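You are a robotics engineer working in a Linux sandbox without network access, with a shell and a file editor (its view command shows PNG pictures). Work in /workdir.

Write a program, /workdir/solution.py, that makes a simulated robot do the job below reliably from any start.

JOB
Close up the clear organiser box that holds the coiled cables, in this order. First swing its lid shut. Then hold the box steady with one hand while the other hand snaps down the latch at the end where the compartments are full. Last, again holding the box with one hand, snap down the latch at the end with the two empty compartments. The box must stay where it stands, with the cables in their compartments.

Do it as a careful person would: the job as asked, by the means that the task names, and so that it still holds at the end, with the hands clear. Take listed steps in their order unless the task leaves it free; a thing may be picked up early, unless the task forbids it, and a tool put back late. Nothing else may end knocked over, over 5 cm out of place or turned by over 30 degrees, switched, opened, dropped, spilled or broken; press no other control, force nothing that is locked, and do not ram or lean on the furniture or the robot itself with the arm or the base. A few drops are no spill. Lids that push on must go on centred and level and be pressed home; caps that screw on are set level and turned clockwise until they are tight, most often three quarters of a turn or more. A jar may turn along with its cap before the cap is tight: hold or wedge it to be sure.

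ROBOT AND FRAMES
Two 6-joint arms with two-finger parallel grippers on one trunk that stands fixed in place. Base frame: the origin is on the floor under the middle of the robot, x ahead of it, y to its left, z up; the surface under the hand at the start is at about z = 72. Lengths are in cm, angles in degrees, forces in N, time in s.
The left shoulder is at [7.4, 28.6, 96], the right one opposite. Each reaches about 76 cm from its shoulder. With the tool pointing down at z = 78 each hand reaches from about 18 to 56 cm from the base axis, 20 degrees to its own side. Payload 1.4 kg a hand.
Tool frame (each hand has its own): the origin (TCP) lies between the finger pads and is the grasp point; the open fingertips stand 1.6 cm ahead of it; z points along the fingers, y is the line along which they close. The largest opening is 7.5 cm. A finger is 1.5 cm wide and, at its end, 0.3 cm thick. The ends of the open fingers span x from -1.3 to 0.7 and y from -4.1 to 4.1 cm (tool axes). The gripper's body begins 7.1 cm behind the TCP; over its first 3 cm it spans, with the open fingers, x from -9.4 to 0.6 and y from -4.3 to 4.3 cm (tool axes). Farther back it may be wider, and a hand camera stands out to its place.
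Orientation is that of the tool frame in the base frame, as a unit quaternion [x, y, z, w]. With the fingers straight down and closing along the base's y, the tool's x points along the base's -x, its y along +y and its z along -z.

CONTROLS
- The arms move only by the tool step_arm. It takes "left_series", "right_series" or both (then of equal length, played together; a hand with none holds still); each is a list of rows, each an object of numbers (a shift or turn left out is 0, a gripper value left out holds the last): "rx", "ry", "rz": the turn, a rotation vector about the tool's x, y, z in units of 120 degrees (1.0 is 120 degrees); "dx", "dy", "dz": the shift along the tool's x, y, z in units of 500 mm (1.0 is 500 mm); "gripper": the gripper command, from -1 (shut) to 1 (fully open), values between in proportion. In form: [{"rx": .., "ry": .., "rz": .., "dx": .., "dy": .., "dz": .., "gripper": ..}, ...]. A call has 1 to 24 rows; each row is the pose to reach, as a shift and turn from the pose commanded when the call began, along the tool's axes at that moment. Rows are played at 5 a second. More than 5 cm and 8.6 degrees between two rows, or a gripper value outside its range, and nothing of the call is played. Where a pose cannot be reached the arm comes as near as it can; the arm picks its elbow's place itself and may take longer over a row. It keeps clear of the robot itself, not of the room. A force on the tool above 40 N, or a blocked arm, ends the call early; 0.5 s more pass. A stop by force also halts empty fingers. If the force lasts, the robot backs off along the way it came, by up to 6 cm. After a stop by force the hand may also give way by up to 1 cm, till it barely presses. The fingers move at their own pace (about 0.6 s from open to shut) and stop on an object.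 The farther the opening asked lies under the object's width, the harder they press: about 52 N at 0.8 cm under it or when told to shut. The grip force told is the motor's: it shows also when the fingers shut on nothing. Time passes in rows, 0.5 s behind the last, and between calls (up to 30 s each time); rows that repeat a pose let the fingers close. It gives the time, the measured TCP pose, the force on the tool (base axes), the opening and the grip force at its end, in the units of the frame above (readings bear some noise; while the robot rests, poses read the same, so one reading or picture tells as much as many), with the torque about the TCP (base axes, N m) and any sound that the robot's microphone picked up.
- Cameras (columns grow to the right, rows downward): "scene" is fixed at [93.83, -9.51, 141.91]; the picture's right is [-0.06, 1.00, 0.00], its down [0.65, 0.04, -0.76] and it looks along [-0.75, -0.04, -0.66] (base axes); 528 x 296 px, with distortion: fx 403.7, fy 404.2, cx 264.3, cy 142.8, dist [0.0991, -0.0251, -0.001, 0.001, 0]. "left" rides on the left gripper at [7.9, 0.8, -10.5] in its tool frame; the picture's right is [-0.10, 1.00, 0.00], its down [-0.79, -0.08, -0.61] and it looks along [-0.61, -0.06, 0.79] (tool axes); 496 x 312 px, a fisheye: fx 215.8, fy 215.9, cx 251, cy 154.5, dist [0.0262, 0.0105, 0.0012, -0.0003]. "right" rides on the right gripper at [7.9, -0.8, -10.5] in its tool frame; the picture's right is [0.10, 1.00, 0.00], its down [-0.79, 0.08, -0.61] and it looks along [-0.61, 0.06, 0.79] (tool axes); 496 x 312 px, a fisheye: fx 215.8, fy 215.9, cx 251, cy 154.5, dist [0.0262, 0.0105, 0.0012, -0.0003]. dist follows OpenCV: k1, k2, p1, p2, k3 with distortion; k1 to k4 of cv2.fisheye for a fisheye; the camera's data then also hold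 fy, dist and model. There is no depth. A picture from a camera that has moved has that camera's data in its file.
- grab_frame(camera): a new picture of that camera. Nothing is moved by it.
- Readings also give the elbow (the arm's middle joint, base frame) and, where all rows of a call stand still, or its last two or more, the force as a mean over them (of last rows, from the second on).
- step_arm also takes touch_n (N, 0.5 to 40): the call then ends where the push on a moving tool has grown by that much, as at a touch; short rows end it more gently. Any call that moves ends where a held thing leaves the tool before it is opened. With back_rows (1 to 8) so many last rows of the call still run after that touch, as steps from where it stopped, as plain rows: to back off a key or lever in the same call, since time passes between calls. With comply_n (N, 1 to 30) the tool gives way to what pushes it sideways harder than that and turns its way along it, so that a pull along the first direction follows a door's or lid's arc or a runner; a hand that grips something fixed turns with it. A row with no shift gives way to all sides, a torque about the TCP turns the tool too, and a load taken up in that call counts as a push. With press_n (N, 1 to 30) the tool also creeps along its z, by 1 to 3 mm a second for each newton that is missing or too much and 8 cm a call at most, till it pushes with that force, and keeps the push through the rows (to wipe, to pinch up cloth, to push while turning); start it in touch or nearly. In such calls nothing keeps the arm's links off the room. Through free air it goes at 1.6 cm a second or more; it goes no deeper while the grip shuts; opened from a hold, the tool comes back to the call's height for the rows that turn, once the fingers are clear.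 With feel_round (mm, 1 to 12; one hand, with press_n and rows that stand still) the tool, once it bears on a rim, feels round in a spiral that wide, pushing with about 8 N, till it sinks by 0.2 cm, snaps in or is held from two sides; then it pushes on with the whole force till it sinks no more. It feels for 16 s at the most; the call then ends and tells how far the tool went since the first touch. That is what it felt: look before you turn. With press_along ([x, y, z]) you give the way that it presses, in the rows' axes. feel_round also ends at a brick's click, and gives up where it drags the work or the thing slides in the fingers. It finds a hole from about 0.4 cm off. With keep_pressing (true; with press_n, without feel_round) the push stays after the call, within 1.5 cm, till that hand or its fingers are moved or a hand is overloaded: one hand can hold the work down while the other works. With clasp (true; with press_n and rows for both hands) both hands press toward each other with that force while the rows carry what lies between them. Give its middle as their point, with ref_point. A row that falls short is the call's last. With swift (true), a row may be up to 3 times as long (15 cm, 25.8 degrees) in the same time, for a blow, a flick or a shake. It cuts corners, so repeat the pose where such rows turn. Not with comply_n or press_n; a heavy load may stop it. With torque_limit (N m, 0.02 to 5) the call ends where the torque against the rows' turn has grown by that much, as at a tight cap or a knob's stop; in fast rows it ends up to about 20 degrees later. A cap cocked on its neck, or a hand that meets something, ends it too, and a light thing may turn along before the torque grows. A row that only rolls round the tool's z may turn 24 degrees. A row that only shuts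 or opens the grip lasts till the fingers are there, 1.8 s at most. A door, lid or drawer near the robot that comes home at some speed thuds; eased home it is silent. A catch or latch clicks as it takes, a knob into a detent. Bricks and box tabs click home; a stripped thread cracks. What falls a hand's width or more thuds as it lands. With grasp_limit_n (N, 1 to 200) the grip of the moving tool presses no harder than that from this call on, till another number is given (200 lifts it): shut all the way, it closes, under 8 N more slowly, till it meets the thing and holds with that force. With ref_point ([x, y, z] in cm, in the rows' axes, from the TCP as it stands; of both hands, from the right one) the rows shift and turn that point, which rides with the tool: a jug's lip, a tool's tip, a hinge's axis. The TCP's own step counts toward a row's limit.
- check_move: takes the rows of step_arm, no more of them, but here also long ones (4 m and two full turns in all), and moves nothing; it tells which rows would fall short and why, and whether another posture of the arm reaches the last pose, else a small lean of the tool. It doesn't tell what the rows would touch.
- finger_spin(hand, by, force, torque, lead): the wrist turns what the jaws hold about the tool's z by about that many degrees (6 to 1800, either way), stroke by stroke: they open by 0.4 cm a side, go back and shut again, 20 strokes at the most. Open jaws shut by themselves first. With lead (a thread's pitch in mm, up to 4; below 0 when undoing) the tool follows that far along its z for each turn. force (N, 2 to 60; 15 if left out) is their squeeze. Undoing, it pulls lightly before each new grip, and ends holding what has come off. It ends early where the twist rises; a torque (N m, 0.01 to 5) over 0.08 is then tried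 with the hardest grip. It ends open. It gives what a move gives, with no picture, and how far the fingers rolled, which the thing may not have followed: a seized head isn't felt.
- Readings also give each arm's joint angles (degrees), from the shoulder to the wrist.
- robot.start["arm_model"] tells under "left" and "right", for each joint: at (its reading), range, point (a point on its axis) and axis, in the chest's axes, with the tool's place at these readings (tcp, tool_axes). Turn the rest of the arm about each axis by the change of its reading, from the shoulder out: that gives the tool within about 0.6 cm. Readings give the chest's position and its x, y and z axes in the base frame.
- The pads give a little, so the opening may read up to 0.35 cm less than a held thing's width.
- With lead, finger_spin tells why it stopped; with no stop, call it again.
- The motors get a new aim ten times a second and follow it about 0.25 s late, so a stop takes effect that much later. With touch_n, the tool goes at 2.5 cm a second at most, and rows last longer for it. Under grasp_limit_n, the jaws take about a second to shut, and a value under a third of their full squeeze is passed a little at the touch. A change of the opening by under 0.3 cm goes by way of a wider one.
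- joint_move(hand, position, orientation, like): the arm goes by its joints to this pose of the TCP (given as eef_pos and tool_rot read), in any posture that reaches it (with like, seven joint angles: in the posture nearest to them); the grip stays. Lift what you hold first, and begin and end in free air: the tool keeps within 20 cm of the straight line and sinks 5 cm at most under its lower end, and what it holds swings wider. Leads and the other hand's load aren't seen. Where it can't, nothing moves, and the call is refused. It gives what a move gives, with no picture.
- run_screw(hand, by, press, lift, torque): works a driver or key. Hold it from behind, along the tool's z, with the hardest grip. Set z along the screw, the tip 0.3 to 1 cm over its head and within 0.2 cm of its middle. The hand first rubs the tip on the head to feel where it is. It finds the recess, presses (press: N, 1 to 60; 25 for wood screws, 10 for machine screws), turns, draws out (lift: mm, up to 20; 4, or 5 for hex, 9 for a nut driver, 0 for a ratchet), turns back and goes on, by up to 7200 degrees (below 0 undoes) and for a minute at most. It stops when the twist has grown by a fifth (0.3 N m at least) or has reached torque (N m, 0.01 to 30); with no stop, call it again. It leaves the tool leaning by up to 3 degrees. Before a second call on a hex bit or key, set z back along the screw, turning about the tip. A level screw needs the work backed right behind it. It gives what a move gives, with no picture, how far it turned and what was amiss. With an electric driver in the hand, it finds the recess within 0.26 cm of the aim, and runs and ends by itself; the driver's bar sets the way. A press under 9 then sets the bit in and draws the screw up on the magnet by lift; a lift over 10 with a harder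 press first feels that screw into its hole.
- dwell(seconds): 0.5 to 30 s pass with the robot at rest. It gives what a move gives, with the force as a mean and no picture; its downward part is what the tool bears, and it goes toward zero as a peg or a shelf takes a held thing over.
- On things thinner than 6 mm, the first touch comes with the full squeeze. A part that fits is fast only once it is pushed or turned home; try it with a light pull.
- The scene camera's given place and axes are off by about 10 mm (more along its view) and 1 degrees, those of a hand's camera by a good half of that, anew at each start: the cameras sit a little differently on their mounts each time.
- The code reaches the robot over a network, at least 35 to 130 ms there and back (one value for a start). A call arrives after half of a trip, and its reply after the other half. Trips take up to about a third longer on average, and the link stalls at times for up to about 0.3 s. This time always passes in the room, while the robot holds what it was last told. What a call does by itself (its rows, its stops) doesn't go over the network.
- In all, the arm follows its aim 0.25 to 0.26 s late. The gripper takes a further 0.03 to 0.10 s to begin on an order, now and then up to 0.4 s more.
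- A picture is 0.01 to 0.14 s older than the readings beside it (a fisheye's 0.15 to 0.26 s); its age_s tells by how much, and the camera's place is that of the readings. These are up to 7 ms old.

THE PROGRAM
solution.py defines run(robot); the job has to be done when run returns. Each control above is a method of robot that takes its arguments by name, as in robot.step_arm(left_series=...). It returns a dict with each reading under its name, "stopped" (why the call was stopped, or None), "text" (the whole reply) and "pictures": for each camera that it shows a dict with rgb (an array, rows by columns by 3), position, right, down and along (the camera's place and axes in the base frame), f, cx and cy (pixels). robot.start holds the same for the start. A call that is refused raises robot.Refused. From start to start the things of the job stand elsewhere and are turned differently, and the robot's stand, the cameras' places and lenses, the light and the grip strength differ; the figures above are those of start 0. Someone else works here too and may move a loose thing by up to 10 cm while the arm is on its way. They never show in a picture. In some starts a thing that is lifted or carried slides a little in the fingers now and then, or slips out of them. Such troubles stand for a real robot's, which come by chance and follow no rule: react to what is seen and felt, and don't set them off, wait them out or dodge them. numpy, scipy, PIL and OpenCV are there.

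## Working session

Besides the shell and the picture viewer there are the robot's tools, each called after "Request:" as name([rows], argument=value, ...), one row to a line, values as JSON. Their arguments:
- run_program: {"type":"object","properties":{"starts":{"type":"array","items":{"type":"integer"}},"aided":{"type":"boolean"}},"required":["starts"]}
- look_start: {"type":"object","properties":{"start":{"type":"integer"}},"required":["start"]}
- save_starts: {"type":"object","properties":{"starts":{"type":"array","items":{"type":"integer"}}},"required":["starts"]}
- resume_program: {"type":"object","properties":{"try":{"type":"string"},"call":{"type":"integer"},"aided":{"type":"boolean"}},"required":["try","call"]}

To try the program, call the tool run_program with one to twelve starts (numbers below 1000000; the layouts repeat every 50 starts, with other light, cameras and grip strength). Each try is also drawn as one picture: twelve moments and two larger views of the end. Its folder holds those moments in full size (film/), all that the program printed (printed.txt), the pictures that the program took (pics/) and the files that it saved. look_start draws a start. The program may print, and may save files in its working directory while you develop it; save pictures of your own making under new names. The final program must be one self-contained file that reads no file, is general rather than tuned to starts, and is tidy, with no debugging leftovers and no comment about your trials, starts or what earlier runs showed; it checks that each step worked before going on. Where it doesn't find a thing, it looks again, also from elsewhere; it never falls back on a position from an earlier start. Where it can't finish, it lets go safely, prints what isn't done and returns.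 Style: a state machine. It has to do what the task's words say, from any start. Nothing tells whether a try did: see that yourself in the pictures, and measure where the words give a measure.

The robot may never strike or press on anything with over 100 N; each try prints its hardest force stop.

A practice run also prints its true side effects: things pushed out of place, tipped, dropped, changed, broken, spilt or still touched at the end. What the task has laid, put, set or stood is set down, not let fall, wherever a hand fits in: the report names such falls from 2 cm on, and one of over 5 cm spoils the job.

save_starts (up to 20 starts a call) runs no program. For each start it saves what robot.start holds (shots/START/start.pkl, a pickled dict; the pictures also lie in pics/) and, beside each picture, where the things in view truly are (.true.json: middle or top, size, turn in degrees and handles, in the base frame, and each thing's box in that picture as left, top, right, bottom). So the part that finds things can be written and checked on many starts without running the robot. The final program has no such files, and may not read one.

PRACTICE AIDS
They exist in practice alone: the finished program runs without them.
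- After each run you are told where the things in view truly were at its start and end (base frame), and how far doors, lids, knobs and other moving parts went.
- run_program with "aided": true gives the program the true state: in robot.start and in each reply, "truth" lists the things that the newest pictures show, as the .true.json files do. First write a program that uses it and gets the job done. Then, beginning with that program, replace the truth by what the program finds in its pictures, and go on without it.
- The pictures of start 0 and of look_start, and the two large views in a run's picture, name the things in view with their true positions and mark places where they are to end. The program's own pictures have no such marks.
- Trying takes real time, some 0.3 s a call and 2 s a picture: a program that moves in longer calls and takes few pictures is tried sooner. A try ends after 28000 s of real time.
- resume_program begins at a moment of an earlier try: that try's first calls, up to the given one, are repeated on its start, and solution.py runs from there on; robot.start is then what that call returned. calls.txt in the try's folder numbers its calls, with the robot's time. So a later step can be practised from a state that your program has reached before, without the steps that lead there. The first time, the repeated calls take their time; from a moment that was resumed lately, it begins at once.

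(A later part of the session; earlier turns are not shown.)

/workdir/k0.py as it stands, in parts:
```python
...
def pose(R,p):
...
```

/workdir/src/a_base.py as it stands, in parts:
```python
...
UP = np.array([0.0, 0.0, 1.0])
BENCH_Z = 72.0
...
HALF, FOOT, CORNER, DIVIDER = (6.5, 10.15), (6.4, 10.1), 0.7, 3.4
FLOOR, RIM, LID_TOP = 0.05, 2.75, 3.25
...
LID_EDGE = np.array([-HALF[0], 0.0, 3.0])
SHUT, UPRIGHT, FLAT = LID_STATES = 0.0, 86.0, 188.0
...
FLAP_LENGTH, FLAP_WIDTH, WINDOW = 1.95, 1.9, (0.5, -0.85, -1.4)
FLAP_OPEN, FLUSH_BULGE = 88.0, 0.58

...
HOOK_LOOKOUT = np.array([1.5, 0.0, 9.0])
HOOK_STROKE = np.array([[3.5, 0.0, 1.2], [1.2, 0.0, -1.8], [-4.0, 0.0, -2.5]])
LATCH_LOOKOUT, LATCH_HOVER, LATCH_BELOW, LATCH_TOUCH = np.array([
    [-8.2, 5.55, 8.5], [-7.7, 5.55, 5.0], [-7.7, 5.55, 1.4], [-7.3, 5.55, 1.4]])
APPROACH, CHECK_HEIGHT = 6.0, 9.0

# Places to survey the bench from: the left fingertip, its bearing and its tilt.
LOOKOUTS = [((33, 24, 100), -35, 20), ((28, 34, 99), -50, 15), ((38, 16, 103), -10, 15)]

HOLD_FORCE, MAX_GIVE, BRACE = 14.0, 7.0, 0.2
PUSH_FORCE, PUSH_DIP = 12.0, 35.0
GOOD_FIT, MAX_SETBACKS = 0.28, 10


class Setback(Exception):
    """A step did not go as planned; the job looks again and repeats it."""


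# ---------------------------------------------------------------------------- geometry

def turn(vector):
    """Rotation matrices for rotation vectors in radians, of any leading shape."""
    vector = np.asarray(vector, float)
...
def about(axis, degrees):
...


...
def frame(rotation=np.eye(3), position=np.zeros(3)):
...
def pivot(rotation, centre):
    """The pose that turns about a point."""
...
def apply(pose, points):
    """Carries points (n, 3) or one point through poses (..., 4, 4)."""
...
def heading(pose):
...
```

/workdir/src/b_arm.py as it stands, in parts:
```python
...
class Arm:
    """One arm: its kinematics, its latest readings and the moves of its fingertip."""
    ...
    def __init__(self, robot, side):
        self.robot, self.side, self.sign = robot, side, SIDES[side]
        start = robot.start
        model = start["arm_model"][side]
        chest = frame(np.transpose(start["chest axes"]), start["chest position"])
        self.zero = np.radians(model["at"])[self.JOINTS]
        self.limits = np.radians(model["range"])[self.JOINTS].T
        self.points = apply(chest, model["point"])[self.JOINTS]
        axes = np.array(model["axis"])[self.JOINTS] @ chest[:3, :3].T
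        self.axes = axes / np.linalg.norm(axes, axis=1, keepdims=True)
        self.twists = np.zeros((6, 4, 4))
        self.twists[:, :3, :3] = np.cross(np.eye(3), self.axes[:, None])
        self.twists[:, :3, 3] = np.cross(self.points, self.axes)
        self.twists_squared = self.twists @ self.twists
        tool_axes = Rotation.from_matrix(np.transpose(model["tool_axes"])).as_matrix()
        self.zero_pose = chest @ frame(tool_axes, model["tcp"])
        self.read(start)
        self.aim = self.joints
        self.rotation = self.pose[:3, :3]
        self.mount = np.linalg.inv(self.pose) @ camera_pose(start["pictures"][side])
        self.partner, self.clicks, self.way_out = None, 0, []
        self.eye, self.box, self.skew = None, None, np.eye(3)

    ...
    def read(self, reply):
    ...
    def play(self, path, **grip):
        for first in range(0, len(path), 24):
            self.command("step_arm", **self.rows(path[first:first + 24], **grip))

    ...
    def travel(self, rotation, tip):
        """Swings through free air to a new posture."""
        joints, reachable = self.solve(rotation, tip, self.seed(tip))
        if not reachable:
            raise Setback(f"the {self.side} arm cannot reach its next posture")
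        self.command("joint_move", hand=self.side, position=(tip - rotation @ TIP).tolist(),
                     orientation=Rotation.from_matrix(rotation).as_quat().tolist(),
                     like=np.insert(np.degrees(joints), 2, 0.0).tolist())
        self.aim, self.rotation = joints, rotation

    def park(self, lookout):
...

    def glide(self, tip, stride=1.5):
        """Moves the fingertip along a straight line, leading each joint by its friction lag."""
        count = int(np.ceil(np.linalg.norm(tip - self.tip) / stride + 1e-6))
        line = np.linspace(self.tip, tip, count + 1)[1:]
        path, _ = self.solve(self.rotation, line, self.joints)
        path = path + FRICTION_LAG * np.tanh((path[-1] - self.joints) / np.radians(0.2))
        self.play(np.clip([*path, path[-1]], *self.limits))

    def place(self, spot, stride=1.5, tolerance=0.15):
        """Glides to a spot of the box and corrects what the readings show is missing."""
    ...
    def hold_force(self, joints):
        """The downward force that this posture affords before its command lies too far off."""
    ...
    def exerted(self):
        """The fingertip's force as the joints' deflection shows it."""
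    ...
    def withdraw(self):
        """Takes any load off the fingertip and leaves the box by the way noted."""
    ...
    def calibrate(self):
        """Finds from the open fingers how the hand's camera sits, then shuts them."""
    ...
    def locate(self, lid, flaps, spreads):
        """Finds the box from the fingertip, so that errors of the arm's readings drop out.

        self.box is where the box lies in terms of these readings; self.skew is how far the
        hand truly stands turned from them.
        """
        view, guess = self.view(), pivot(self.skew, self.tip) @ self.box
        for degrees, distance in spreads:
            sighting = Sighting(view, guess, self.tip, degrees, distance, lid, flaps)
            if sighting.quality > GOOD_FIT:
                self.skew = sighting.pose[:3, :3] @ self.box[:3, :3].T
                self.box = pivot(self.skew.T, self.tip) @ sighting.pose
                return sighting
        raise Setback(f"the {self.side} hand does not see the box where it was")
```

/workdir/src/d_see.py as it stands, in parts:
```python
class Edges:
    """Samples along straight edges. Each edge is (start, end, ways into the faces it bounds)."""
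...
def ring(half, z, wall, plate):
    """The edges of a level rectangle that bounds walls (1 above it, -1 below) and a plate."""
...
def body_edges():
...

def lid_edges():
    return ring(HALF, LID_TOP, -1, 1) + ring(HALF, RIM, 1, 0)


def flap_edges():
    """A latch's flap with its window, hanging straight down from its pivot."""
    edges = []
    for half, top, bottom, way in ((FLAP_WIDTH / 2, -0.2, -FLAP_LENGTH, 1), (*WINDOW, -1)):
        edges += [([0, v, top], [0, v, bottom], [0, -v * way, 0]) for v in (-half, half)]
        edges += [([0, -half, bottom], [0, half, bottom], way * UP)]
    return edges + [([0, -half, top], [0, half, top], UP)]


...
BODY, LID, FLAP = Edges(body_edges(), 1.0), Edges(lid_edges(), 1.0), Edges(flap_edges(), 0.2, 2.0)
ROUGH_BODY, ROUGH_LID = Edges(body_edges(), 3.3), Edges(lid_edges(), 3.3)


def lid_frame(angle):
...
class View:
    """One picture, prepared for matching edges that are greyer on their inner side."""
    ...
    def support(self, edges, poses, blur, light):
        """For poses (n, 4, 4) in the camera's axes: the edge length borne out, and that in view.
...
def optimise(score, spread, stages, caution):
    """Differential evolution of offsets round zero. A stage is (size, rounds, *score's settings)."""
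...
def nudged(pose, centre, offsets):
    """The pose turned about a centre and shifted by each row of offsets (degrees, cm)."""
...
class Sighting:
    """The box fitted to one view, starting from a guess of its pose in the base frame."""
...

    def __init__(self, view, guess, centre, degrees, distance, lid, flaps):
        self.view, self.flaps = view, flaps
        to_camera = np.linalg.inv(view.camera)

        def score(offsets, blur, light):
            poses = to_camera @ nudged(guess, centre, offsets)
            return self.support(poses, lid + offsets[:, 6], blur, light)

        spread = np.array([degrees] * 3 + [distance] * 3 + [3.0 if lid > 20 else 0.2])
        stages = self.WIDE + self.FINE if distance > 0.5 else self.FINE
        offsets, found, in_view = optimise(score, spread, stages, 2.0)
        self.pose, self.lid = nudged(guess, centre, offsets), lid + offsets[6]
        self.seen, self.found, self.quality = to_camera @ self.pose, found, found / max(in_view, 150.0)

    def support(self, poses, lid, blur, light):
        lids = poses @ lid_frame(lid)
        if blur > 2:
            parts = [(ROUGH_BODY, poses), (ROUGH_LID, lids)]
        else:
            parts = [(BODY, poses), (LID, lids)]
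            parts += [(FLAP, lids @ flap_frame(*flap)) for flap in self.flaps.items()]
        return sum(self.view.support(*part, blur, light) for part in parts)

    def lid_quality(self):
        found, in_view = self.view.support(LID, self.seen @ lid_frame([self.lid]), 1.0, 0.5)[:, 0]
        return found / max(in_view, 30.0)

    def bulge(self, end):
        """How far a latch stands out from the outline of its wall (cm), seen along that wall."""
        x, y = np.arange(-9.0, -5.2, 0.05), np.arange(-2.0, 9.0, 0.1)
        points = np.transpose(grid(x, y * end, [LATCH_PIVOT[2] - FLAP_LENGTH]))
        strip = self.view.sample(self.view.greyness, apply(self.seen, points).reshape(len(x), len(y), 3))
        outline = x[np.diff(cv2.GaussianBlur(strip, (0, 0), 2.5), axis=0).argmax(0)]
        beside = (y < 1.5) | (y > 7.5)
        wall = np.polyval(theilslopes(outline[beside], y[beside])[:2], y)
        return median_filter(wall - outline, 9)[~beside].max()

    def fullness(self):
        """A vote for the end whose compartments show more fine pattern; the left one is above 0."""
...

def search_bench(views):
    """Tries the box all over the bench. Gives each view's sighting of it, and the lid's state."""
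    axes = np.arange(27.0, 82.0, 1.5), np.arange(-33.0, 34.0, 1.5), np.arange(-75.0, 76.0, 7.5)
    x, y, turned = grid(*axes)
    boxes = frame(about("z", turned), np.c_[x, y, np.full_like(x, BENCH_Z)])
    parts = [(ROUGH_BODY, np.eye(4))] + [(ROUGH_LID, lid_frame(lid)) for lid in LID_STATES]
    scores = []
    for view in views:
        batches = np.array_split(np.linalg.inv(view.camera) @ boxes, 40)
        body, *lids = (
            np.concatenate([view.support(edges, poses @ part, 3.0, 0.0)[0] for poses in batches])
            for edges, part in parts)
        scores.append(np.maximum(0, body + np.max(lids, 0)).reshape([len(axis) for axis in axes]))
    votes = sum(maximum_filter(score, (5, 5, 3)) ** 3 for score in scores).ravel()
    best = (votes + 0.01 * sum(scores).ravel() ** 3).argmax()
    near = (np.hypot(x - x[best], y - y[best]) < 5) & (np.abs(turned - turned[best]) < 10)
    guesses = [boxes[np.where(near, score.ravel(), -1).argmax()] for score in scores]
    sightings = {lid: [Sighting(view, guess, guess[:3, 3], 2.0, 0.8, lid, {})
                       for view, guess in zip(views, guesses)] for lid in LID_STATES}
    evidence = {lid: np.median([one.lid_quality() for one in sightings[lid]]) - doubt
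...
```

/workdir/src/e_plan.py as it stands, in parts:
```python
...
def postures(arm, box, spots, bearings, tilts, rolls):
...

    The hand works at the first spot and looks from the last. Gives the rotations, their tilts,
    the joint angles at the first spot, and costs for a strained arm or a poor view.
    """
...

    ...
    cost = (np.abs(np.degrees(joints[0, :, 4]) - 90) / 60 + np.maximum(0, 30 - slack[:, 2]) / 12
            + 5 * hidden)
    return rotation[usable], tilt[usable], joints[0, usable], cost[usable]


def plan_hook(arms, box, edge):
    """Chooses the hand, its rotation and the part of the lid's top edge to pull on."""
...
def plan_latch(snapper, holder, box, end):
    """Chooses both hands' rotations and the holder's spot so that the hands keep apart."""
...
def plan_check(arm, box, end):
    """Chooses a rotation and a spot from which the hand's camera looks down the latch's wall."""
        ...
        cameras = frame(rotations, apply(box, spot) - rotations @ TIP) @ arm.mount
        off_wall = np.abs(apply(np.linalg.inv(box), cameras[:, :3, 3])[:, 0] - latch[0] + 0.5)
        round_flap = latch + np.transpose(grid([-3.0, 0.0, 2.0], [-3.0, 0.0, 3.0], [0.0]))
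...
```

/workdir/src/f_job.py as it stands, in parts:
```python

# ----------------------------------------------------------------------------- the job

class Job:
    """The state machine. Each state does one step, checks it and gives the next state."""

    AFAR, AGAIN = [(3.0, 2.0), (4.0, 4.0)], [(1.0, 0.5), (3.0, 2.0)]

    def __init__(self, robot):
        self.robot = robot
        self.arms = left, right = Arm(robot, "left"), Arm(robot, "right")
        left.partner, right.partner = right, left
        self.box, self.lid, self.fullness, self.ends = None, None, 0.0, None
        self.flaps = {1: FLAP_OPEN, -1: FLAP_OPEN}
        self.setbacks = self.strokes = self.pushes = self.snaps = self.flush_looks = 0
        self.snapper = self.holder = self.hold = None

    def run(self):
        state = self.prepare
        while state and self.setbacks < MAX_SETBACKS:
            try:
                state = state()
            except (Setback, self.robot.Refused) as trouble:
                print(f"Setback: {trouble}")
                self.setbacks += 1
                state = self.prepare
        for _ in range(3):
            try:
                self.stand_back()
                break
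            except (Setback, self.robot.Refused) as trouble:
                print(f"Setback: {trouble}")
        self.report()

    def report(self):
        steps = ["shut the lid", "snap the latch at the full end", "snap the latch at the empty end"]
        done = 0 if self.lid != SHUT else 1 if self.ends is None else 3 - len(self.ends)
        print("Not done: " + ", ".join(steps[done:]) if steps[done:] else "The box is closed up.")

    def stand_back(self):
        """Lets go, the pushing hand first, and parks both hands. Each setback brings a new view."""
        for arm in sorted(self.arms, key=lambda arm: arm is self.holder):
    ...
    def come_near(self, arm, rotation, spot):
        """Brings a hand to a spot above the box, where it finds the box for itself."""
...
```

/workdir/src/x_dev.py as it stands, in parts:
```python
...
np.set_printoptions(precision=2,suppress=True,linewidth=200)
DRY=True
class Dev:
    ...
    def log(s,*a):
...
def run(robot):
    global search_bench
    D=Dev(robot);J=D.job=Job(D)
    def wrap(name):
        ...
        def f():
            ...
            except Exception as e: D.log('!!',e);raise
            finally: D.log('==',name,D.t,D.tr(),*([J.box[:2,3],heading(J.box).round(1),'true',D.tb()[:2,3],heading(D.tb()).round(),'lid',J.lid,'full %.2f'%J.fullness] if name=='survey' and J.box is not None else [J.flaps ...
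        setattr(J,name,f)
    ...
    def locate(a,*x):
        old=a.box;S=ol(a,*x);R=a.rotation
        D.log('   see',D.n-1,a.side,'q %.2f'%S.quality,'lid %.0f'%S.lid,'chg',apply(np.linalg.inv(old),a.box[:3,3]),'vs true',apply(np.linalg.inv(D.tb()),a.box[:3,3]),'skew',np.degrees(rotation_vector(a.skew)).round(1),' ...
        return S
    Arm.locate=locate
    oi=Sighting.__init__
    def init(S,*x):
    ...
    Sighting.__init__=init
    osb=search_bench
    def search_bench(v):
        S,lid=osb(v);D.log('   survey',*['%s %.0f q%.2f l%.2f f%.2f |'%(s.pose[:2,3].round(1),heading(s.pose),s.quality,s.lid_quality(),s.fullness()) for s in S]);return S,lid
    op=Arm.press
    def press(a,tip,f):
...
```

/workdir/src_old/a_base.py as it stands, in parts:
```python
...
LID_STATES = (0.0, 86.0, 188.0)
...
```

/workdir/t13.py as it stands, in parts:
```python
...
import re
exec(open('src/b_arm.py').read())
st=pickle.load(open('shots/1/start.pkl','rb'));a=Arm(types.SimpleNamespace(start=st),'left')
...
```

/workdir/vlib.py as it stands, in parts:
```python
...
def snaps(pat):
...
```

```bash
cd /workdir; python - <<'E'
def sub(f,a,b):
    s=open(f).read();assert a in s,(f,a);open(f,'w').write(s.replace(a,b))
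def between(f,a,b,new):
    s=open(f).read();i=s.index(a);j=s.index(b,i) if b else len(s);open(f,'w').write(s[:i]+new+s[j:])
# ---- constants
between('src/a_base.py','# Places to survey','\n\nclass Setback','''# Places to survey the bench from: the left fingertip, its bearing and its tilt.
LOOKOUTS = [((33, 24, 100), -35, 30), ((28, 34, 100), -50, 25), ((38, 18, 103), -10, 20)]

# How widely a fit of the box searches: (lean, turn) in degrees and (across, up) in cm.
SURVEY_SPREAD, FINE_SPREAD = (2.0, 2.0, 0.8, 0.8), (1.0, 1.0, 0.5, 0.5)
FIRST_LOOK = [(3.0, 3.0, 2.0, 2.0), (4.0, 4.0, 3.0, 3.0), (4.0, 4.0, 2.0, 2.0), (2.5, 7.0, 6.0, 1.5)]
NEXT_LOOK = [FINE_SPREAD, (1.5, 1.5, 1.0, 1.0)]
GOOD_FIT, LID_SEEN = 0.22, 0.24

# Holding: the force (N), how far off its command may lie (cm), the share that braces the push.
HOLD_FORCE, MAX_GIVE, BRACE = 14.0, 7.0, 0.2
# Snapping: the largest force (N), its dip (degrees), and where the box counts as giving way (cm).
PUSH_FORCE, PUSH_DIP, PUSH_LIMIT = 14.0, 32.0, -6.2

MAX_SETBACKS, MAX_STROKES = 10, 5
''')
sub('src/a_base.py','FLUSH_BULGE = 88.0, 0.58','FLUSH_BULGE = 88.0, 0.5')
sub('src/a_base.py','APPROACH, CHECK_HEIGHT = 6.0, 9.0','APPROACH, CHECK_HEIGHT, CHECK_PLANE = 6.0, 9.0, -7.5')
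# ---- seeing
between('src/d_see.py','def lid_edges():','def flap_edges','''def lid_edges():
    return ring(HALF, LID_TOP, -1, 1) + ring(HALF, RIM, 1, 0)


''')
sub('src/d_see.py','''ROUGH_BODY, ROUGH_LID = Edges(body_edges(), 3.3), Edges(lid_edges(), 3.3)
''','''ROUGH_BODY, ROUGH_LID = Edges(body_edges(), 3.3), Edges(lid_edges(), 3.3)
FREE_RIM = Edges([edge for edge in lid_edges() if edge[0][0] < HALF[0]], 1.0)
''')
sub('src/d_see.py','def __init__(self, view, guess, centre, degrees, distance, lid, flaps):','def __init__(self, view, guess, centre, spread, lid, flaps):')
between('src/d_see.py','        spread = np.array([degrees]','    def support(self, poses, lid','''        lean, turned, across, up = spread
        spread = np.array([lean, lean, turned, across, across, up, 3.0 if lid > 20 else 0.2])
        stages = self.WIDE + self.FINE if across > 0.5 else self.FINE
        offsets, self.found, in_view = optimise(score, spread, stages, 2.0)
        self.pose, self.lid = nudged(guess, centre, offsets), lid + offsets[6]
        self.seen, self.quality = to_camera @ self.pose, self.found / max(in_view, 150.0)

''')
between('src/d_see.py','    def lid_quality(self)','    def bulge','''    def shows_lid(self, state):
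        """How well the picture bears out the lid's free edges at about that angle."""
        lids = self.seen @ lid_frame(state + np.arange(-8.0, 9.0))
        found, in_view = self.view.support(FREE_RIM, lids, 1.0, 0.5)
        return (found / np.maximum(in_view, 40.0)).max()

''')
sub('src/d_see.py','def search_bench(views):','''def best_sighting(view, guess, centre, spreads, lid, flaps):
    """The best of several fits. Lines embossed beside the rim can hold a fit, so it is also slid."""
    fits = [Sighting(view, guess, centre, spread, lid, flaps) for spread in spreads]
    best = max(fits, key=lambda fit: fit.found).pose
    fits += [Sighting(view, best @ frame(position=[0, slide, 0]), centre, FINE_SPREAD, lid, flaps)
             for slide in (-1.8, 0.0, 1.8)]
    return max(fits, key=lambda fit: fit.found)


def search_bench(views):''')
between('src/d_see.py','    sightings = {lid: [Sighting',None,'''    sightings = {lid: [Sighting(view, guess, guess[:3, 3], SURVEY_SPREAD, lid, {})
                       for view, guess in zip(views, guesses)] for lid in LID_STATES}
    shown = {lid: max(one.shows_lid(lid) for one in sightings[lid]) for lid in (UPRIGHT, FLAT)}
    lid = UPRIGHT if shown[UPRIGHT] > LID_SEEN else FLAT if shown[FLAT] > 1.5 * LID_SEEN else SHUT
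    return sightings[lid], lid
''')
# ---- arms
between('src/b_arm.py','        view, guess = self.view(), pivot',None,'''        guess = pivot(self.skew, self.tip) @ self.box
        sighting = best_sighting(self.view(), guess, self.tip, spreads, lid, flaps)
        if sighting.quality < GOOD_FIT or np.linalg.norm((sighting.pose - guess)[:3, 3]) > 7.0:
            raise Setback(f"the {self.side} hand does not see the box where it was")
        self.skew = sighting.pose[:3, :3] @ self.box[:3, :3].T
        self.box = pivot(self.skew.T, self.tip) @ sighting.pose
        return sighting
''')
sub('src/b_arm.py','''        guess = pivot(self.skew, self.tip) @ self.box
        sighting = best_sighting(self.view(), guess,''','''        view = self.view()
        guess = pivot(self.skew, self.tip) @ self.box
        sighting = best_sighting(view, guess,''')
sub('src/b_arm.py','self.partner, self.clicks, self.way_out = None, 0, []','self.partner, self.clicks, self.way_out, self.tried = None, 0, [], []')
sub('src/b_arm.py','''    def glide(self''','''    def come_near(self, box, rotation, spot, lid, flaps):
        """Goes to a spot above the box and finds the box from there."""
        self.tried.append(rotation)
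        self.travel(rotation, apply(box, spot))
        self.box = box
        return self.locate(lid, flaps, FIRST_LOOK)

    def glide(self''')
# ---- plans
sub('src/e_plan.py','''            + 5 * hidden)
''','''            + 5 * hidden)
    for tried in arm.tried:
        cost += 1.5 * np.exp(-((rotation - tried) ** 2).sum((1, 2)) / 0.4)
''')
sub('src/e_plan.py','and costs for a strained arm or a poor view.','and costs for a strained arm, a poor view or a\n    rotation that has been tried before.')
sub('src/e_plan.py','[:, 0] - latch[0] + 0.5)','[:, 0] - CHECK_PLANE)')
open('src/f_job.py','w').write('''

# ----------------------------------------------------------------------------- the job

class Job:
    """The state machine. Each state does one step, checks it and gives the next state."""

    def __init__(self, robot):
        self.robot = robot
        self.arms = left, right = Arm(robot, "left"), Arm(robot, "right")
        left.partner, right.partner = right, left
        self.box, self.lid, self.fullness, self.ends = None, None, 0.0, None
        self.flaps = {1: FLAP_OPEN, -1: FLAP_OPEN}
        self.snapper = self.holder = self.hold = self.awaited_clicks = None
        self.setbacks, self.strokes, self.looks = 0, 0, []

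    def run(self):
        state = self.prepare
        while state and self.setbacks < MAX_SETBACKS:
            state = self.attempt(state)
        for _ in range(3):
            if self.attempt(self.stand_back) is None:
                break
        self.report()

    def attempt(self, state):
        try:
            return state()
        except (Setback, self.robot.Refused) as trouble:
            print(f"Setback: {trouble}")
            self.setbacks += 1
            return self.prepare

    def report(self):
        steps = ["shut the lid", "snap the latch at the full end", "snap the latch at the empty end"]
        done = 0 if self.lid != SHUT else 1 if self.ends is None else 3 - len(self.ends)
        print("Not done: " + ", ".join(steps[done:]) if steps[done:] else "The box is closed up.")

    def stand_back(self):
        """Lets go, the pushing hand first, and parks both hands. Each setback brings a new view."""
        for arm in sorted(self.arms, key=lambda arm: arm is self.holder):
            arm.withdraw()
        for arm in self.arms:
            arm.park(LOOKOUTS[self.setbacks % len(LOOKOUTS)])

    def begin_step(self):
        self.looks = []
        for arm in self.arms:
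            arm.tried, arm.clicks = [], 0

    def at_latch(self, spot):
        return spot * [1, self.ends[0], 1]

    def prepare(self):
        for arm in self.arms:
            if arm.eye is None:
                arm.calibrate()
            arm.skew = np.eye(3)
        return self.survey

    def survey(self):
        """Finds the box and the state of its lid in all three cameras."""
        self.stand_back()
        views = [arm.view() for arm in self.arms]
        views.append(View(self.robot.grab_frame(camera="scene")["pictures"]["scene"]))
        sightings, lid = search_bench(views)
        qualities = np.array([sighting.quality for sighting in sightings]).clip(0)
        if qualities.max() < 1.4 * GOOD_FIT:
            raise Setback("the box is not in sight")
        places = [[*sighting.pose[:2, 3], heading(sighting.pose)] for sighting in sightings]
        x, y, turned = np.average(places, 0, qualities ** 4 * [1, 1, 4])
        self.box = frame(about("z", turned), [x, y, BENCH_Z])
        self.fullness += sum(sighting.fullness() for sighting in sightings)
        if self.ends is None:
            self.lid = lid
        if self.lid == FLAT:
            raise Setback("the lid lies flat on the bench, where no finger gets behind it")
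        return self.shut_lid if self.lid == UPRIGHT else self.approach_latch

    def shut_lid(self):
        """Draws a fingertip over the lid's top edge from behind; the next survey checks it."""
        if self.strokes == MAX_STROKES:
            return None
        edge = apply(lid_frame(UPRIGHT), LID_EDGE)
        arm, rotation, spot = plan_hook(self.arms, self.box, edge)
        sighting = arm.come_near(self.box, rotation, spot + HOOK_LOOKOUT, UPRIGHT, self.flaps)
        self.strokes += 1
        if sighting.shows_lid(UPRIGHT) < LID_SEEN / 2:
            self.lid = SHUT
            self.stand_back()
            return self.approach_latch
        spot = spot + apply(lid_frame(sighting.lid), LID_EDGE) - edge
        arm.way_out = [HOOK_LOOKOUT[2] * UP]
        arm.place(spot + HOOK_STROKE[0], 2.0, 1.0)
        for offset in HOOK_STROKE[1:] - 0.7 * (self.strokes - 1) * UP:
            arm.glide(apply(arm.box, spot + offset), 0.6)
        self.begin_step()
        return self.survey

    def approach_latch(self):
        """Brings the hand on the latch's side over it, and the other hand over the shut lid."""
        ends = self.ends or ([1, -1] if self.fullness > 0 else [-1, 1])
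        self.snapper, self.holder = self.arms[::ends[0]]
        snapping, holding, self.hold = plan_latch(self.snapper, self.holder, self.box, ends[0])
        lookout = LATCH_LOOKOUT * [1, ends[0], 1]
        sighting = self.snapper.come_near(self.box, snapping, lookout, SHUT, self.flaps)
        if self.ends is None and sighting.shows_lid(UPRIGHT) > LID_SEEN:
            self.lid = UPRIGHT
            self.stand_back()
            return self.shut_lid
        self.ends = ends
        self.holder.come_near(self.box, holding, self.hold + APPROACH * UP, SHUT, self.flaps)
        return self.hold_box

    def hold_box(self):
        """Sets the holding hand's fingertips on the lid and presses the box to the bench."""
        holder = self.holder
        holder.way_out = [APPROACH * UP]
        holder.place(self.hold + 1.5 * UP, tolerance=0.3)
        force = holder.hold_force(holder.joints)
        holder.press(holder.tip, -0.6 * force * UP)
        if holder.spot()[2] < LID_TOP - 1.0:
            raise Setback("the holding hand has missed the lid")
        holder.press(holder.tip, -force * (UP + BRACE * holder.box[:3, 0]))
        if holder.exerted()[2] > -0.6 * force:
            raise Setback("the holding hand does not bear on the lid")
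        return self.fold_flap

    def fold_flap(self):
        """Strokes the latch's flap down until it hangs before the box's wall."""
        snapper = self.snapper
        snapper.way_out = [-2.0 * snapper.box[:3, 0], 7.0 * UP]
        for _ in range(2):
            snapper.locate(SHUT, self.flaps, NEXT_LOOK)
            snapper.place(self.at_latch(LATCH_HOVER))
        self.flaps.pop(self.ends[0], None)
        self.awaited_clicks = max(2, snapper.clicks + 1)
        snapper.place(self.at_latch(LATCH_BELOW), 0.6, 0.3)
        return self.snap_flap

    def snap_flap(self):
        """Pushes the flap's end harder and harder. It clicks at a first notch, then as it snaps."""
        snapper = self.snapper
        tip = apply(snapper.box, self.at_latch(LATCH_TOUCH))
        way = snapper.box[:3, 0] - np.tan(np.radians(PUSH_DIP)) * UP
        for force in np.arange(1.0, PUSH_FORCE):
            if snapper.clicks >= self.awaited_clicks or snapper.spot()[0] > PUSH_LIMIT:
                break
            snapper.press(tip, force * way)
        return self.check_latch

    def check_latch(self):
        """Lets go and looks along the wall. Sound and sight must agree, or one outlast repeats."""
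        snapper, end = self.snapper, self.ends[0]
        snapper.withdraw()
        self.holder.withdraw()
        self.holder.park(LOOKOUTS[0])
        rotation, spot = plan_check(snapper, snapper.box, end)
        bulge = snapper.come_near(snapper.box, rotation, spot, SHUT, self.flaps).bulge(end)
        snapper.park(LOOKOUTS[0])
        self.looks.append(bulge < FLUSH_BULGE)
        heard = snapper.clicks >= 2
        if not (self.looks[-1] and (heard or sum(self.looks) > 1) or heard and len(self.looks) > 2):
            raise Setback(f"the latch is not surely snapped; it stands out {bulge:.1f} cm")
        self.flaps[self.ends.pop(0)] = 0.0
        self.begin_step()
        return self.approach_latch if self.ends else None


def run(robot):
    Job(robot).run()
''')
f='src/x_dev.py'
sub(f,'DRY=True','DRY=False')
sub(f,"'%s %.0f q%.2f l%.2f f%.2f |'%(s.pose[:2,3].round(1),heading(s.pose),s.quality,s.lid_quality(),s.fullness())","'%s %.0f q%.2f u%.2f fl%.2f f%.2f |'%(s.pose[:2,3].round(1),heading(s.pose),s.quality,s.shows_lid(UPRIGHT),s.shows_lid(FLAT),s.fullness())")
sub(f,"'lid %.0f'%S.lid,","'lid %.0f u%.2f'%(S.lid,S.shows_lid(UPRIGHT)),")
between(f,'    oi=Sighting.__init__','    osb=search_bench','''    obs=best_sighting
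    def best_sighting(v,g,*x):
        S=obs(v,g,*x)
        if S.quality<=GOOD_FIT or np.linalg.norm((S.pose-g)[:3,3])>7:D.log('   poor',D.n-1,'%.2f'%S.quality,(S.pose-g)[:3,3])
        return S
''')
sub(f,'global search_bench','global search_bench,best_sighting')
E
sh build.sh x_dev.py; python -m pyflakes solution.py 2>&1 | head; cat > lg.sh <<'E'
# usage: lg.sh RUN [full]
for d in runs/$1_start*; do echo "#### $d"; if [ "$2" = full ]; then cut -c1-190 $d/log.txt | tr -s ' '; else python - $d/log.txt <<'P'
import sys,re
L=[re.sub(' +',' ',l.strip()) for l in open(sys.argv[1])];o=[]
for i,l in enumerate(L):
    nx=[m for m in L[i+1:i+2]]
    if l.startswith('see'):w=l.split();o.append(f'{w[1]}{w[2][0]}:{w[4]}'+(' '+l[l.index('chg'):l.index('vs')] if re.search(r'chg \[([^\]]*)',l) and max(abs(float(x)) for x in re.search(r'chg \[([^\]]*)',l).group(1).split())>(2.5 if 'fold_flap' not in ''.join(m for m in L[i+1:] if m.startswith('=='))[:14] else .35) else ''));continue
    keep=l.startswith(('!!','poor','BULGE','END','== survey','== shut_lid')) or 'heard' not in l and l.startswith(('step_arm','joint_move')) or l.startswith('press') and nx and nx[0].startswith('== snap')
    if 'heard' in l:o.append(l[l.index('heard')+7:-2])
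    if keep:print(' '.join(o),'>' if o else '',l[:150]);o=[]
P
fi; done
E
```

```text
python3.13: No module named pyflakes
```

Request:
run_program(starts=[19,32,15,17,1], aided=true)

```text
start 19: the program ran to its end; ended at 231 s after 116 calls; force stops 0; side effects: none; picture: runs/020_start19/film.png
truly, at the start (base frame, cm): organiser box lid middle [74.0, -5.6, 81.3], turned to 86.2 degrees (shut 0.0, open 200.0); clear organiser box middle [67.3, -3.8, 73.3], turned -105.0 degrees; right bench drawer middle [31.5, -24.2, 59.3], slid to 0.0 (shut 0.0, open 36.0)
truly, at the end (base frame, cm): organiser box lid middle [74.0, -5.6, 81.3], turned to 86.2 degrees (shut 0.0, open 200.0); clear organiser box middle [67.3, -3.8, 73.3], turned -105.0 degrees
truly, parts that move: organiser box lid turns from 0 (shut) to 200 (open) degrees: 86.2 at the start, 86.2 to 86.2 on the way, 86.2 at the end; right bench drawer slides from 0 (shut) to 360 (open) mm: 0 at the start, 0 to 0 on the way, 0 at the end; socket switch turns from -7 (shut) to 7 (open) degrees: -7 at the start, -7 to -7 on the way, -7 at the end; right organiser box latch turns from 0 (shut) to 110 (open) degrees: 88 at the start, 88 to 88 on the way, 88 at the end; fan speed dial turns from 0 (shut) to 240 (open) degrees: 0 at the start, 0 to 0 on the way, 0 at the end
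Setback: the right hand does not see the box where it was
Setback: the right hand does not see the box where it was
Setback: the right hand does not see the box where it was
Setback: the right hand does not see the box where it was
Setback: the right hand does not see the box where it was
Setback: the right hand does not see the box where it was
Setback: the right hand does not see the box where it was
Setback: the right hand does not see the box where it was
Setback: the right hand does not see the box where it was
Setback: the right hand does not see the box where it was
Not done: shut the lid, snap the latch at the full end, snap the latch at the empty end

start 32: the program ran to its end; ended at 285 s after 164 calls; force stops 0; side effects: none; picture: runs/020_start32/film.png
truly, at the start (base frame, cm): organiser box lid middle [55.2, 13.3, 81.3], turned to 86.3 degrees (shut 0.0, open 200.0); clear organiser box middle [48.4, 15.1, 73.3], turned -105.0 degrees; coiled ivory cable small plug middle [43.0, 15.7, 73.6], turned 160.0 degrees; red cable middle [65.5, -41.0, 72.2]; right bench drawer middle [28.0, -20.7, 59.3], slid to 0.0 (shut 0.0, open 36.0); front left coiled white cable wide plug middle [45.9, 22.8, 73.4], turned 18.0 degrees; coiled ivory cable middle [45.4, 16.1, 72.7]; coiled ivory cable wide plug middle [47.0, 15.3, 73.3], turned -166.0 degrees; front left coiled white cable middle [47.4, 22.0, 72.7]; front left coiled white cable small plug middle [49.2, 23.7, 73.4], turned 19.0 degrees; back middle coiled white cable wide plug middle [50.2, 14.3, 73.3], turned 23.0 degrees; back left coiled white cable small plug middle [52.2, 22.7, 73.5], turned 109.0 degrees; back left coiled white cable wide plug middle [53.0, 19.1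, 73.6], turned 113.0 degrees; back middle coiled white cable middle [51.8, 13.9, 72.7]; back middle coiled white cable small plug middle [53.2, 15.8, 73.4], turned 27.0 degrees; back left coiled white cable middle [53.6, 21.0, 72.7]
truly, at the end (base frame, cm): organiser box lid middle [49.7, 14.5, 75.3], turned to -0.0 degrees (shut 0.0, open 200.0); clear organiser box middle [49.6, 14.6, 73.3], turned -110.0 degrees; left organiser box latch middle [45.5, 22.0, 74.4], turned to 0.0 degrees (shut 0.0, open 110.0); right organiser box latch middle [41.6, 11.5, 74.4], turned to 0.0 degrees (shut 0.0, open 110.0); coiled ivory cable small plug middle [44.2, 15.6, 73.5], turned 155.0 degrees; front left coiled white cable wide plug middle [47.8, 22.3, 73.3], turned 17.0 degrees; coiled ivory cable wide plug middle [48.2, 15.0, 73.4], turned -169.0 degrees; coiled ivory cable middle [46.7, 15.8, 72.7]; front left coiled white cable middle [49.2, 21.7, 72.7]; back middle coiled white cable wide plug middle [51.3, 13.6, 73.3], turned 20.0 degrees; front left coiled white cable small plug middle [51.9, 22.7, 73.4], turned -11.0 degrees; back left coiled white cable small plug middle [54.1, 22.0, 73.5], turned 100.0 degrees; back left coiled white cable wide plug middle [54.6, 18.3, 73.3], turned 110.0 degrees; back middle coiled white cable middle [52.9, 13.2, 72.7]; back middle coiled white cable small plug middle [54.7, 14.7, 73.4], turned 13.0 degrees; back left coiled white cable middle [55.3, 20.0, 72.7]
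truly, parts that move: organiser box lid turns from 0 (shut) to 200 (open) degrees: 86.3 at the start, -0 to 86.3 on the way, -0 at the end; right bench drawer slides from 0 (shut) to 360 (open) mm: 0 at the start, 0 to 0 on the way, 0 at the end; left bench drawer slides from 0 (shut) to 360 (open) mm: 0 at the start, 0 to 0 on the way, 0 at the end; left organiser box latch turns from 0 (shut) to 110 (open) degrees: 88 at the start, -0 to 88 on the way, 0 at the end; right organiser box latch turns from 0 (shut) to 110 (open) degrees: 88 at the start, 0 to 88 on the way, 0 at the end
Setback: the right hand does not see the box where it was
Setback: the latch is not surely snapped; it stands out 0.7 cm
The box is closed up.

start 15: the program ran to its end; ended at 181 s after 109 calls; force stops 0; side effects: coil plug c was pushed out of place; picture: runs/020_start15/film.png
truly, at the start (base frame, cm): organiser box lid middle [60.8, 3.4, 81.3], turned to 86.4 degrees (shut 0.0, open 200.0); clear organiser box middle [54.8, -0.1, 73.3], turned -60.0 degrees; front left coiled white cable wide plug middle [47.4, 3.5, 73.4], turned 59.0 degrees; front left coiled white cable small plug middle [49.2, 6.5, 73.3], turned 64.0 degrees; front left coiled white cable middle [49.1, 4.1, 72.7]; coiled ivory cable small plug middle [50.5, -3.6, 73.5], turned -154.0 degrees; back left coiled white cable small plug middle [52.0, 8.0, 73.4], turned 153.0 degrees; coiled ivory cable middle [52.0, -1.5, 72.7]; coiled ivory cable wide plug middle [53.7, -1.0, 73.3], turned -123.0 degrees; back left coiled white cable middle [54.3, 7.7, 72.7]; back left coiled white cable wide plug middle [55.2, 6.0, 73.7], turned 156.0 degrees; back middle coiled white cable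 wide plug middle [56.8, 0.5, 73.4], turned 73.0 degrees; back middle coiled white cable small plug middle [57.8, 3.9, 73.5], turned 69.0 degrees; back middle coiled white cable middle [58.0, 1.5, 72.8]
truly, at the end (base frame, cm): organiser box lid middle [55.1, 0.0, 75.3], turned to -0.0 degrees (shut 0.0, open 200.0); clear organiser box middle [54.9, -0.1, 73.3], turned -65.0 degrees; left organiser box latch middle [46.8, 2.3, 74.4], turned to 0.0 degrees (shut 0.0, open 110.0); front left coiled white cable small plug middle [50.8, 7.2, 73.4], turned 34.0 degrees; front left coiled white cable wide plug middle [48.0, 4.2, 73.3], turned 57.0 degrees; back left coiled white cable small plug middle [52.8, 8.4, 73.5], turned 144.0 degrees; front left coiled white cable middle [49.7, 4.7, 72.7]; coiled ivory cable small plug middle [50.5, -3.3, 73.5], turned -158.0 degrees; back left coiled white cable middle [55.2, 7.7, 72.7]; back left coiled white cable wide plug middle [55.9, 6.0, 73.4], turned 153.0 degrees; coiled ivory cable middle [52.1, -1.3, 72.7]; coiled ivory cable wide plug middle [53.7, -0.9, 73.4], turned -126.0 degrees; back middle coiled white cable small plug middle [59.3, 3.9, 73.3], turned 38.0 degrees; left bench drawer middle [44.4, 19.8, 59.3], slid to 0.0 (shut 0.0, open 36.0); back middle coiled white cable wide plug middle [57.0, 0.3, 73.4], turned 69.0 degrees; back middle coiled white cable middle [58.2, 1.2, 72.7]
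truly, parts that move: organiser box lid turns from 0 (shut) to 200 (open) degrees: 86.4 at the start, -0 to 86.4 on the way, -0 at the end; left bench drawer slides from 0 (shut) to 360 (open) mm: 0 at the start, 0 to 0 on the way, 0 at the end; socket switch turns from -7 (shut) to 7 (open) degrees: -7 at the start, -7 to -7 on the way, -7 at the end; fan switch turns from -7 (shut) to 7 (open) degrees: 7 at the start, 7 to 7 on the way, 7 at the end; fan speed dial turns from 0 (shut) to 240 (open) degrees: 0 at the start, 0 to 0 on the way, 0 at the end; left lamp switch turns from -7 (shut) to 7 (open) degrees: -7 at the start, -7 to -7 on the way, -7 at the end; left organiser box latch turns from 0 (shut) to 110 (open) degrees: 88 at the start, -0 to 88 on the way, 0 at the end; right organiser box latch turns from 0 (shut) to 110 (open) degrees: 88 at the start, -0 to 88 on the way, 0 at the end
The box is closed up.

start 17: the program ran to its end; ended at 617 s after 368 calls; force stops 0; side effects: coil plug a was pushed out of place; picture: runs/020_start17/film.png
truly, at the start (base frame, cm): organiser box lid middle [67.5, -6.1, 81.3], turned to 86.3 degrees (shut 0.0, open 200.0); clear organiser box middle [60.7, -4.3, 73.3], turned -105.0 degrees; coiled ivory cable small plug middle [55.2, -3.8, 73.5], turned 162.0 degrees; coiled ivory cable middle [57.8, -3.3, 72.7]; coiled ivory cable wide plug middle [59.3, -4.2, 73.3], turned -167.0 degrees; front left coiled white cable wide plug middle [58.1, 3.5, 73.4], turned 15.0 degrees; back middle coiled white cable wide plug middle [62.5, -5.2, 73.3], turned 26.0 degrees; front left coiled white cable middle [59.7, 2.7, 72.7]
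truly, at the end (base frame, cm): organiser box lid middle [64.4, -4.5, 75.3], turned to -0.0 degrees (shut 0.0, open 200.0); clear organiser box middle [64.2, -4.5, 73.3], turned -77.0 degrees; left organiser box latch middle [56.7, -0.5, 74.4], turned to 0.0 degrees (shut 0.0, open 110.0); coiled ivory cable small plug middle [59.1, -6.6, 73.5], turned -172.0 degrees; coiled ivory cable middle [61.1, -4.8, 72.7]; front left coiled white cable wide plug middle [58.4, 0.9, 73.3], turned 46.0 degrees
truly, parts that move: organiser box lid turns from 0 (shut) to 200 (open) degrees: 86.3 at the start, -0 to 86.3 on the way, -0 at the end; right bench drawer slides from 0 (shut) to 360 (open) mm: 0 at the start, 0 to 0 on the way, 0 at the end; socket switch turns from -7 (shut) to 7 (open) degrees: -7 at the start, -7 to -7 on the way, -7 at the end; fan switch turns from -7 (shut) to 7 (open) degrees: 7 at the start, 7 to 7 on the way, 7 at the end; fan speed dial turns from 0 (shut) to 240 (open) degrees: 0 at the start, 0 to 0 on the way, 0 at the end; left lamp switch turns from -7 (shut) to 7 (open) degrees: -7 at the start, -7 to -7 on the way, -7 at the end; right organiser box latch turns from 0 (shut) to 110 (open) degrees: 88 at the start, 14.9 to 88 on the way, 16 at the end; left bench drawer slides from 0 (shut) to 360 (open) mm: 0 at the start, 0 to 0 on the way, 0 at the end
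Setback: the latch is not surely snapped; it stands out 0.7 cm
Setback: the latch is not surely snapped; it stands out 0.3 cm
Setback: the latch is not surely snapped; it stands out 0.9 cm
Setback: the latch is not surely snapped; it stands out 0.8 cm
Setback: the latch is not surely snapped; it stands out 0.7 cm
Setback: the latch is not surely snapped; it stands out 0.7 cm
The box is closed up.

start 1: the program ran to its end; ended at 202 s after 118 calls; force stops 0; side effects: none; picture: runs/020_start1/film.png
truly, at the start (base frame, cm): organiser box lid middle [53.5, 14.5, 81.3], turned to 81.0 degrees (shut 0.0, open 200.0); clear organiser box middle [47.4, 16.2, 73.3], turned -105.0 degrees; left organiser box latch middle [53.5, 20.3, 88.5], turned to 88.0 degrees (shut 0.0, open 110.0); right organiser box latch middle [50.7, 9.5, 88.5], turned to 88.0 degrees (shut 0.0, open 110.0); coiled ivory cable small plug middle [41.9, 16.7, 73.6], turned 160.0 degrees; front left coiled white cable wide plug middle [44.7, 23.9, 73.4], turned 15.0 degrees; red cable middle [65.5, -41.0, 72.2]; coiled ivory cable middle [44.4, 17.1, 72.8]; right bench drawer middle [28.0, -20.7, 59.3], slid to 0.0 (shut 0.0, open 36.0); front left coiled white cable middle [46.4, 23.1, 72.7]; front left coiled white cable small plug middle [48.2, 24.8, 73.4], turned 18.0 degrees; coiled ivory cable wide plug middle [45.9, 16.3, 73.4], turned -165.0 degrees; back left coiled white cable small plug middle [50.9, 23.4, 73.5], turned 121.0 degrees; back middle coiled white cable wide plug middle [49.2, 15.2, 73.4], turned 25.0 degrees; back left coiled white cable wide plug middle [52.2, 20.3, 74.1], turned 117.0 degrees; back middle coiled white cable small plug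 middle [52.2, 16.9, 73.7], turned 26.0 degrees
truly, at the end (base frame, cm): organiser box lid middle [47.5, 16.7, 75.3], turned to -0.0 degrees (shut 0.0, open 200.0); clear organiser box middle [47.3, 16.7, 73.3], turned -105.0 degrees; left organiser box latch middle [42.5, 23.8, 74.4], turned to 0.0 degrees (shut 0.0, open 110.0); right organiser box latch middle [39.7, 12.9, 74.4], turned to 0.0 degrees (shut 0.0, open 110.0); coiled ivory cable small plug middle [41.9, 17.3, 73.5], turned 161.0 degrees; coiled ivory cable wide plug middle [45.9, 17.0, 73.4], turned -163.0 degrees; front left coiled white cable wide plug middle [44.7, 24.4, 73.4], turned 18.0 degrees; coiled ivory cable middle [44.4, 17.6, 72.7]; front left coiled white cable middle [46.3, 23.7, 72.7]; back middle coiled white cable wide plug middle [49.2, 15.7, 73.4], turned 27.0 degrees; front left coiled white cable small plug middle [48.9, 24.9, 73.4], turned -8.0 degrees; back left coiled white cable small plug middle [50.9, 24.2, 73.4], turned 115.0 degrees; back left coiled white cable wide plug middle [52.3, 20.9, 73.5], turned 122.0 degrees; back middle coiled white cable middle [50.8, 15.6, 72.7]; back middle coiled white cable small plug middle [52.6, 17.3, 73.3], turned 15.0 degrees; back left coiled white cable middle [52.5, 22.5, 72.7]
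truly, parts that move: organiser box lid turns from 0 (shut) to 200 (open) degrees: 81 at the start, -0 to 81 on the way, -0 at the end; left organiser box latch turns from 0 (shut) to 110 (open) degrees: 88 at the start, -0 to 88 on the way, 0 at the end; right organiser box latch turns from 0 (shut) to 110 (open) degrees: 88 at the start, -0 to 88 on the way, 0 at the end; right bench drawer slides from 0 (shut) to 360 (open) mm: 0 at the start, 0 to 0 on the way, 0 at the end; left bench drawer slides from 0 (shut) to 360 (open) mm: 0 at the start, 0 to 0 on the way, 0 at the end
Setback: the right hand does not see the box where it was
Setback: the right fingertip stays 2.6 cm off its place
The box is closed up.
```

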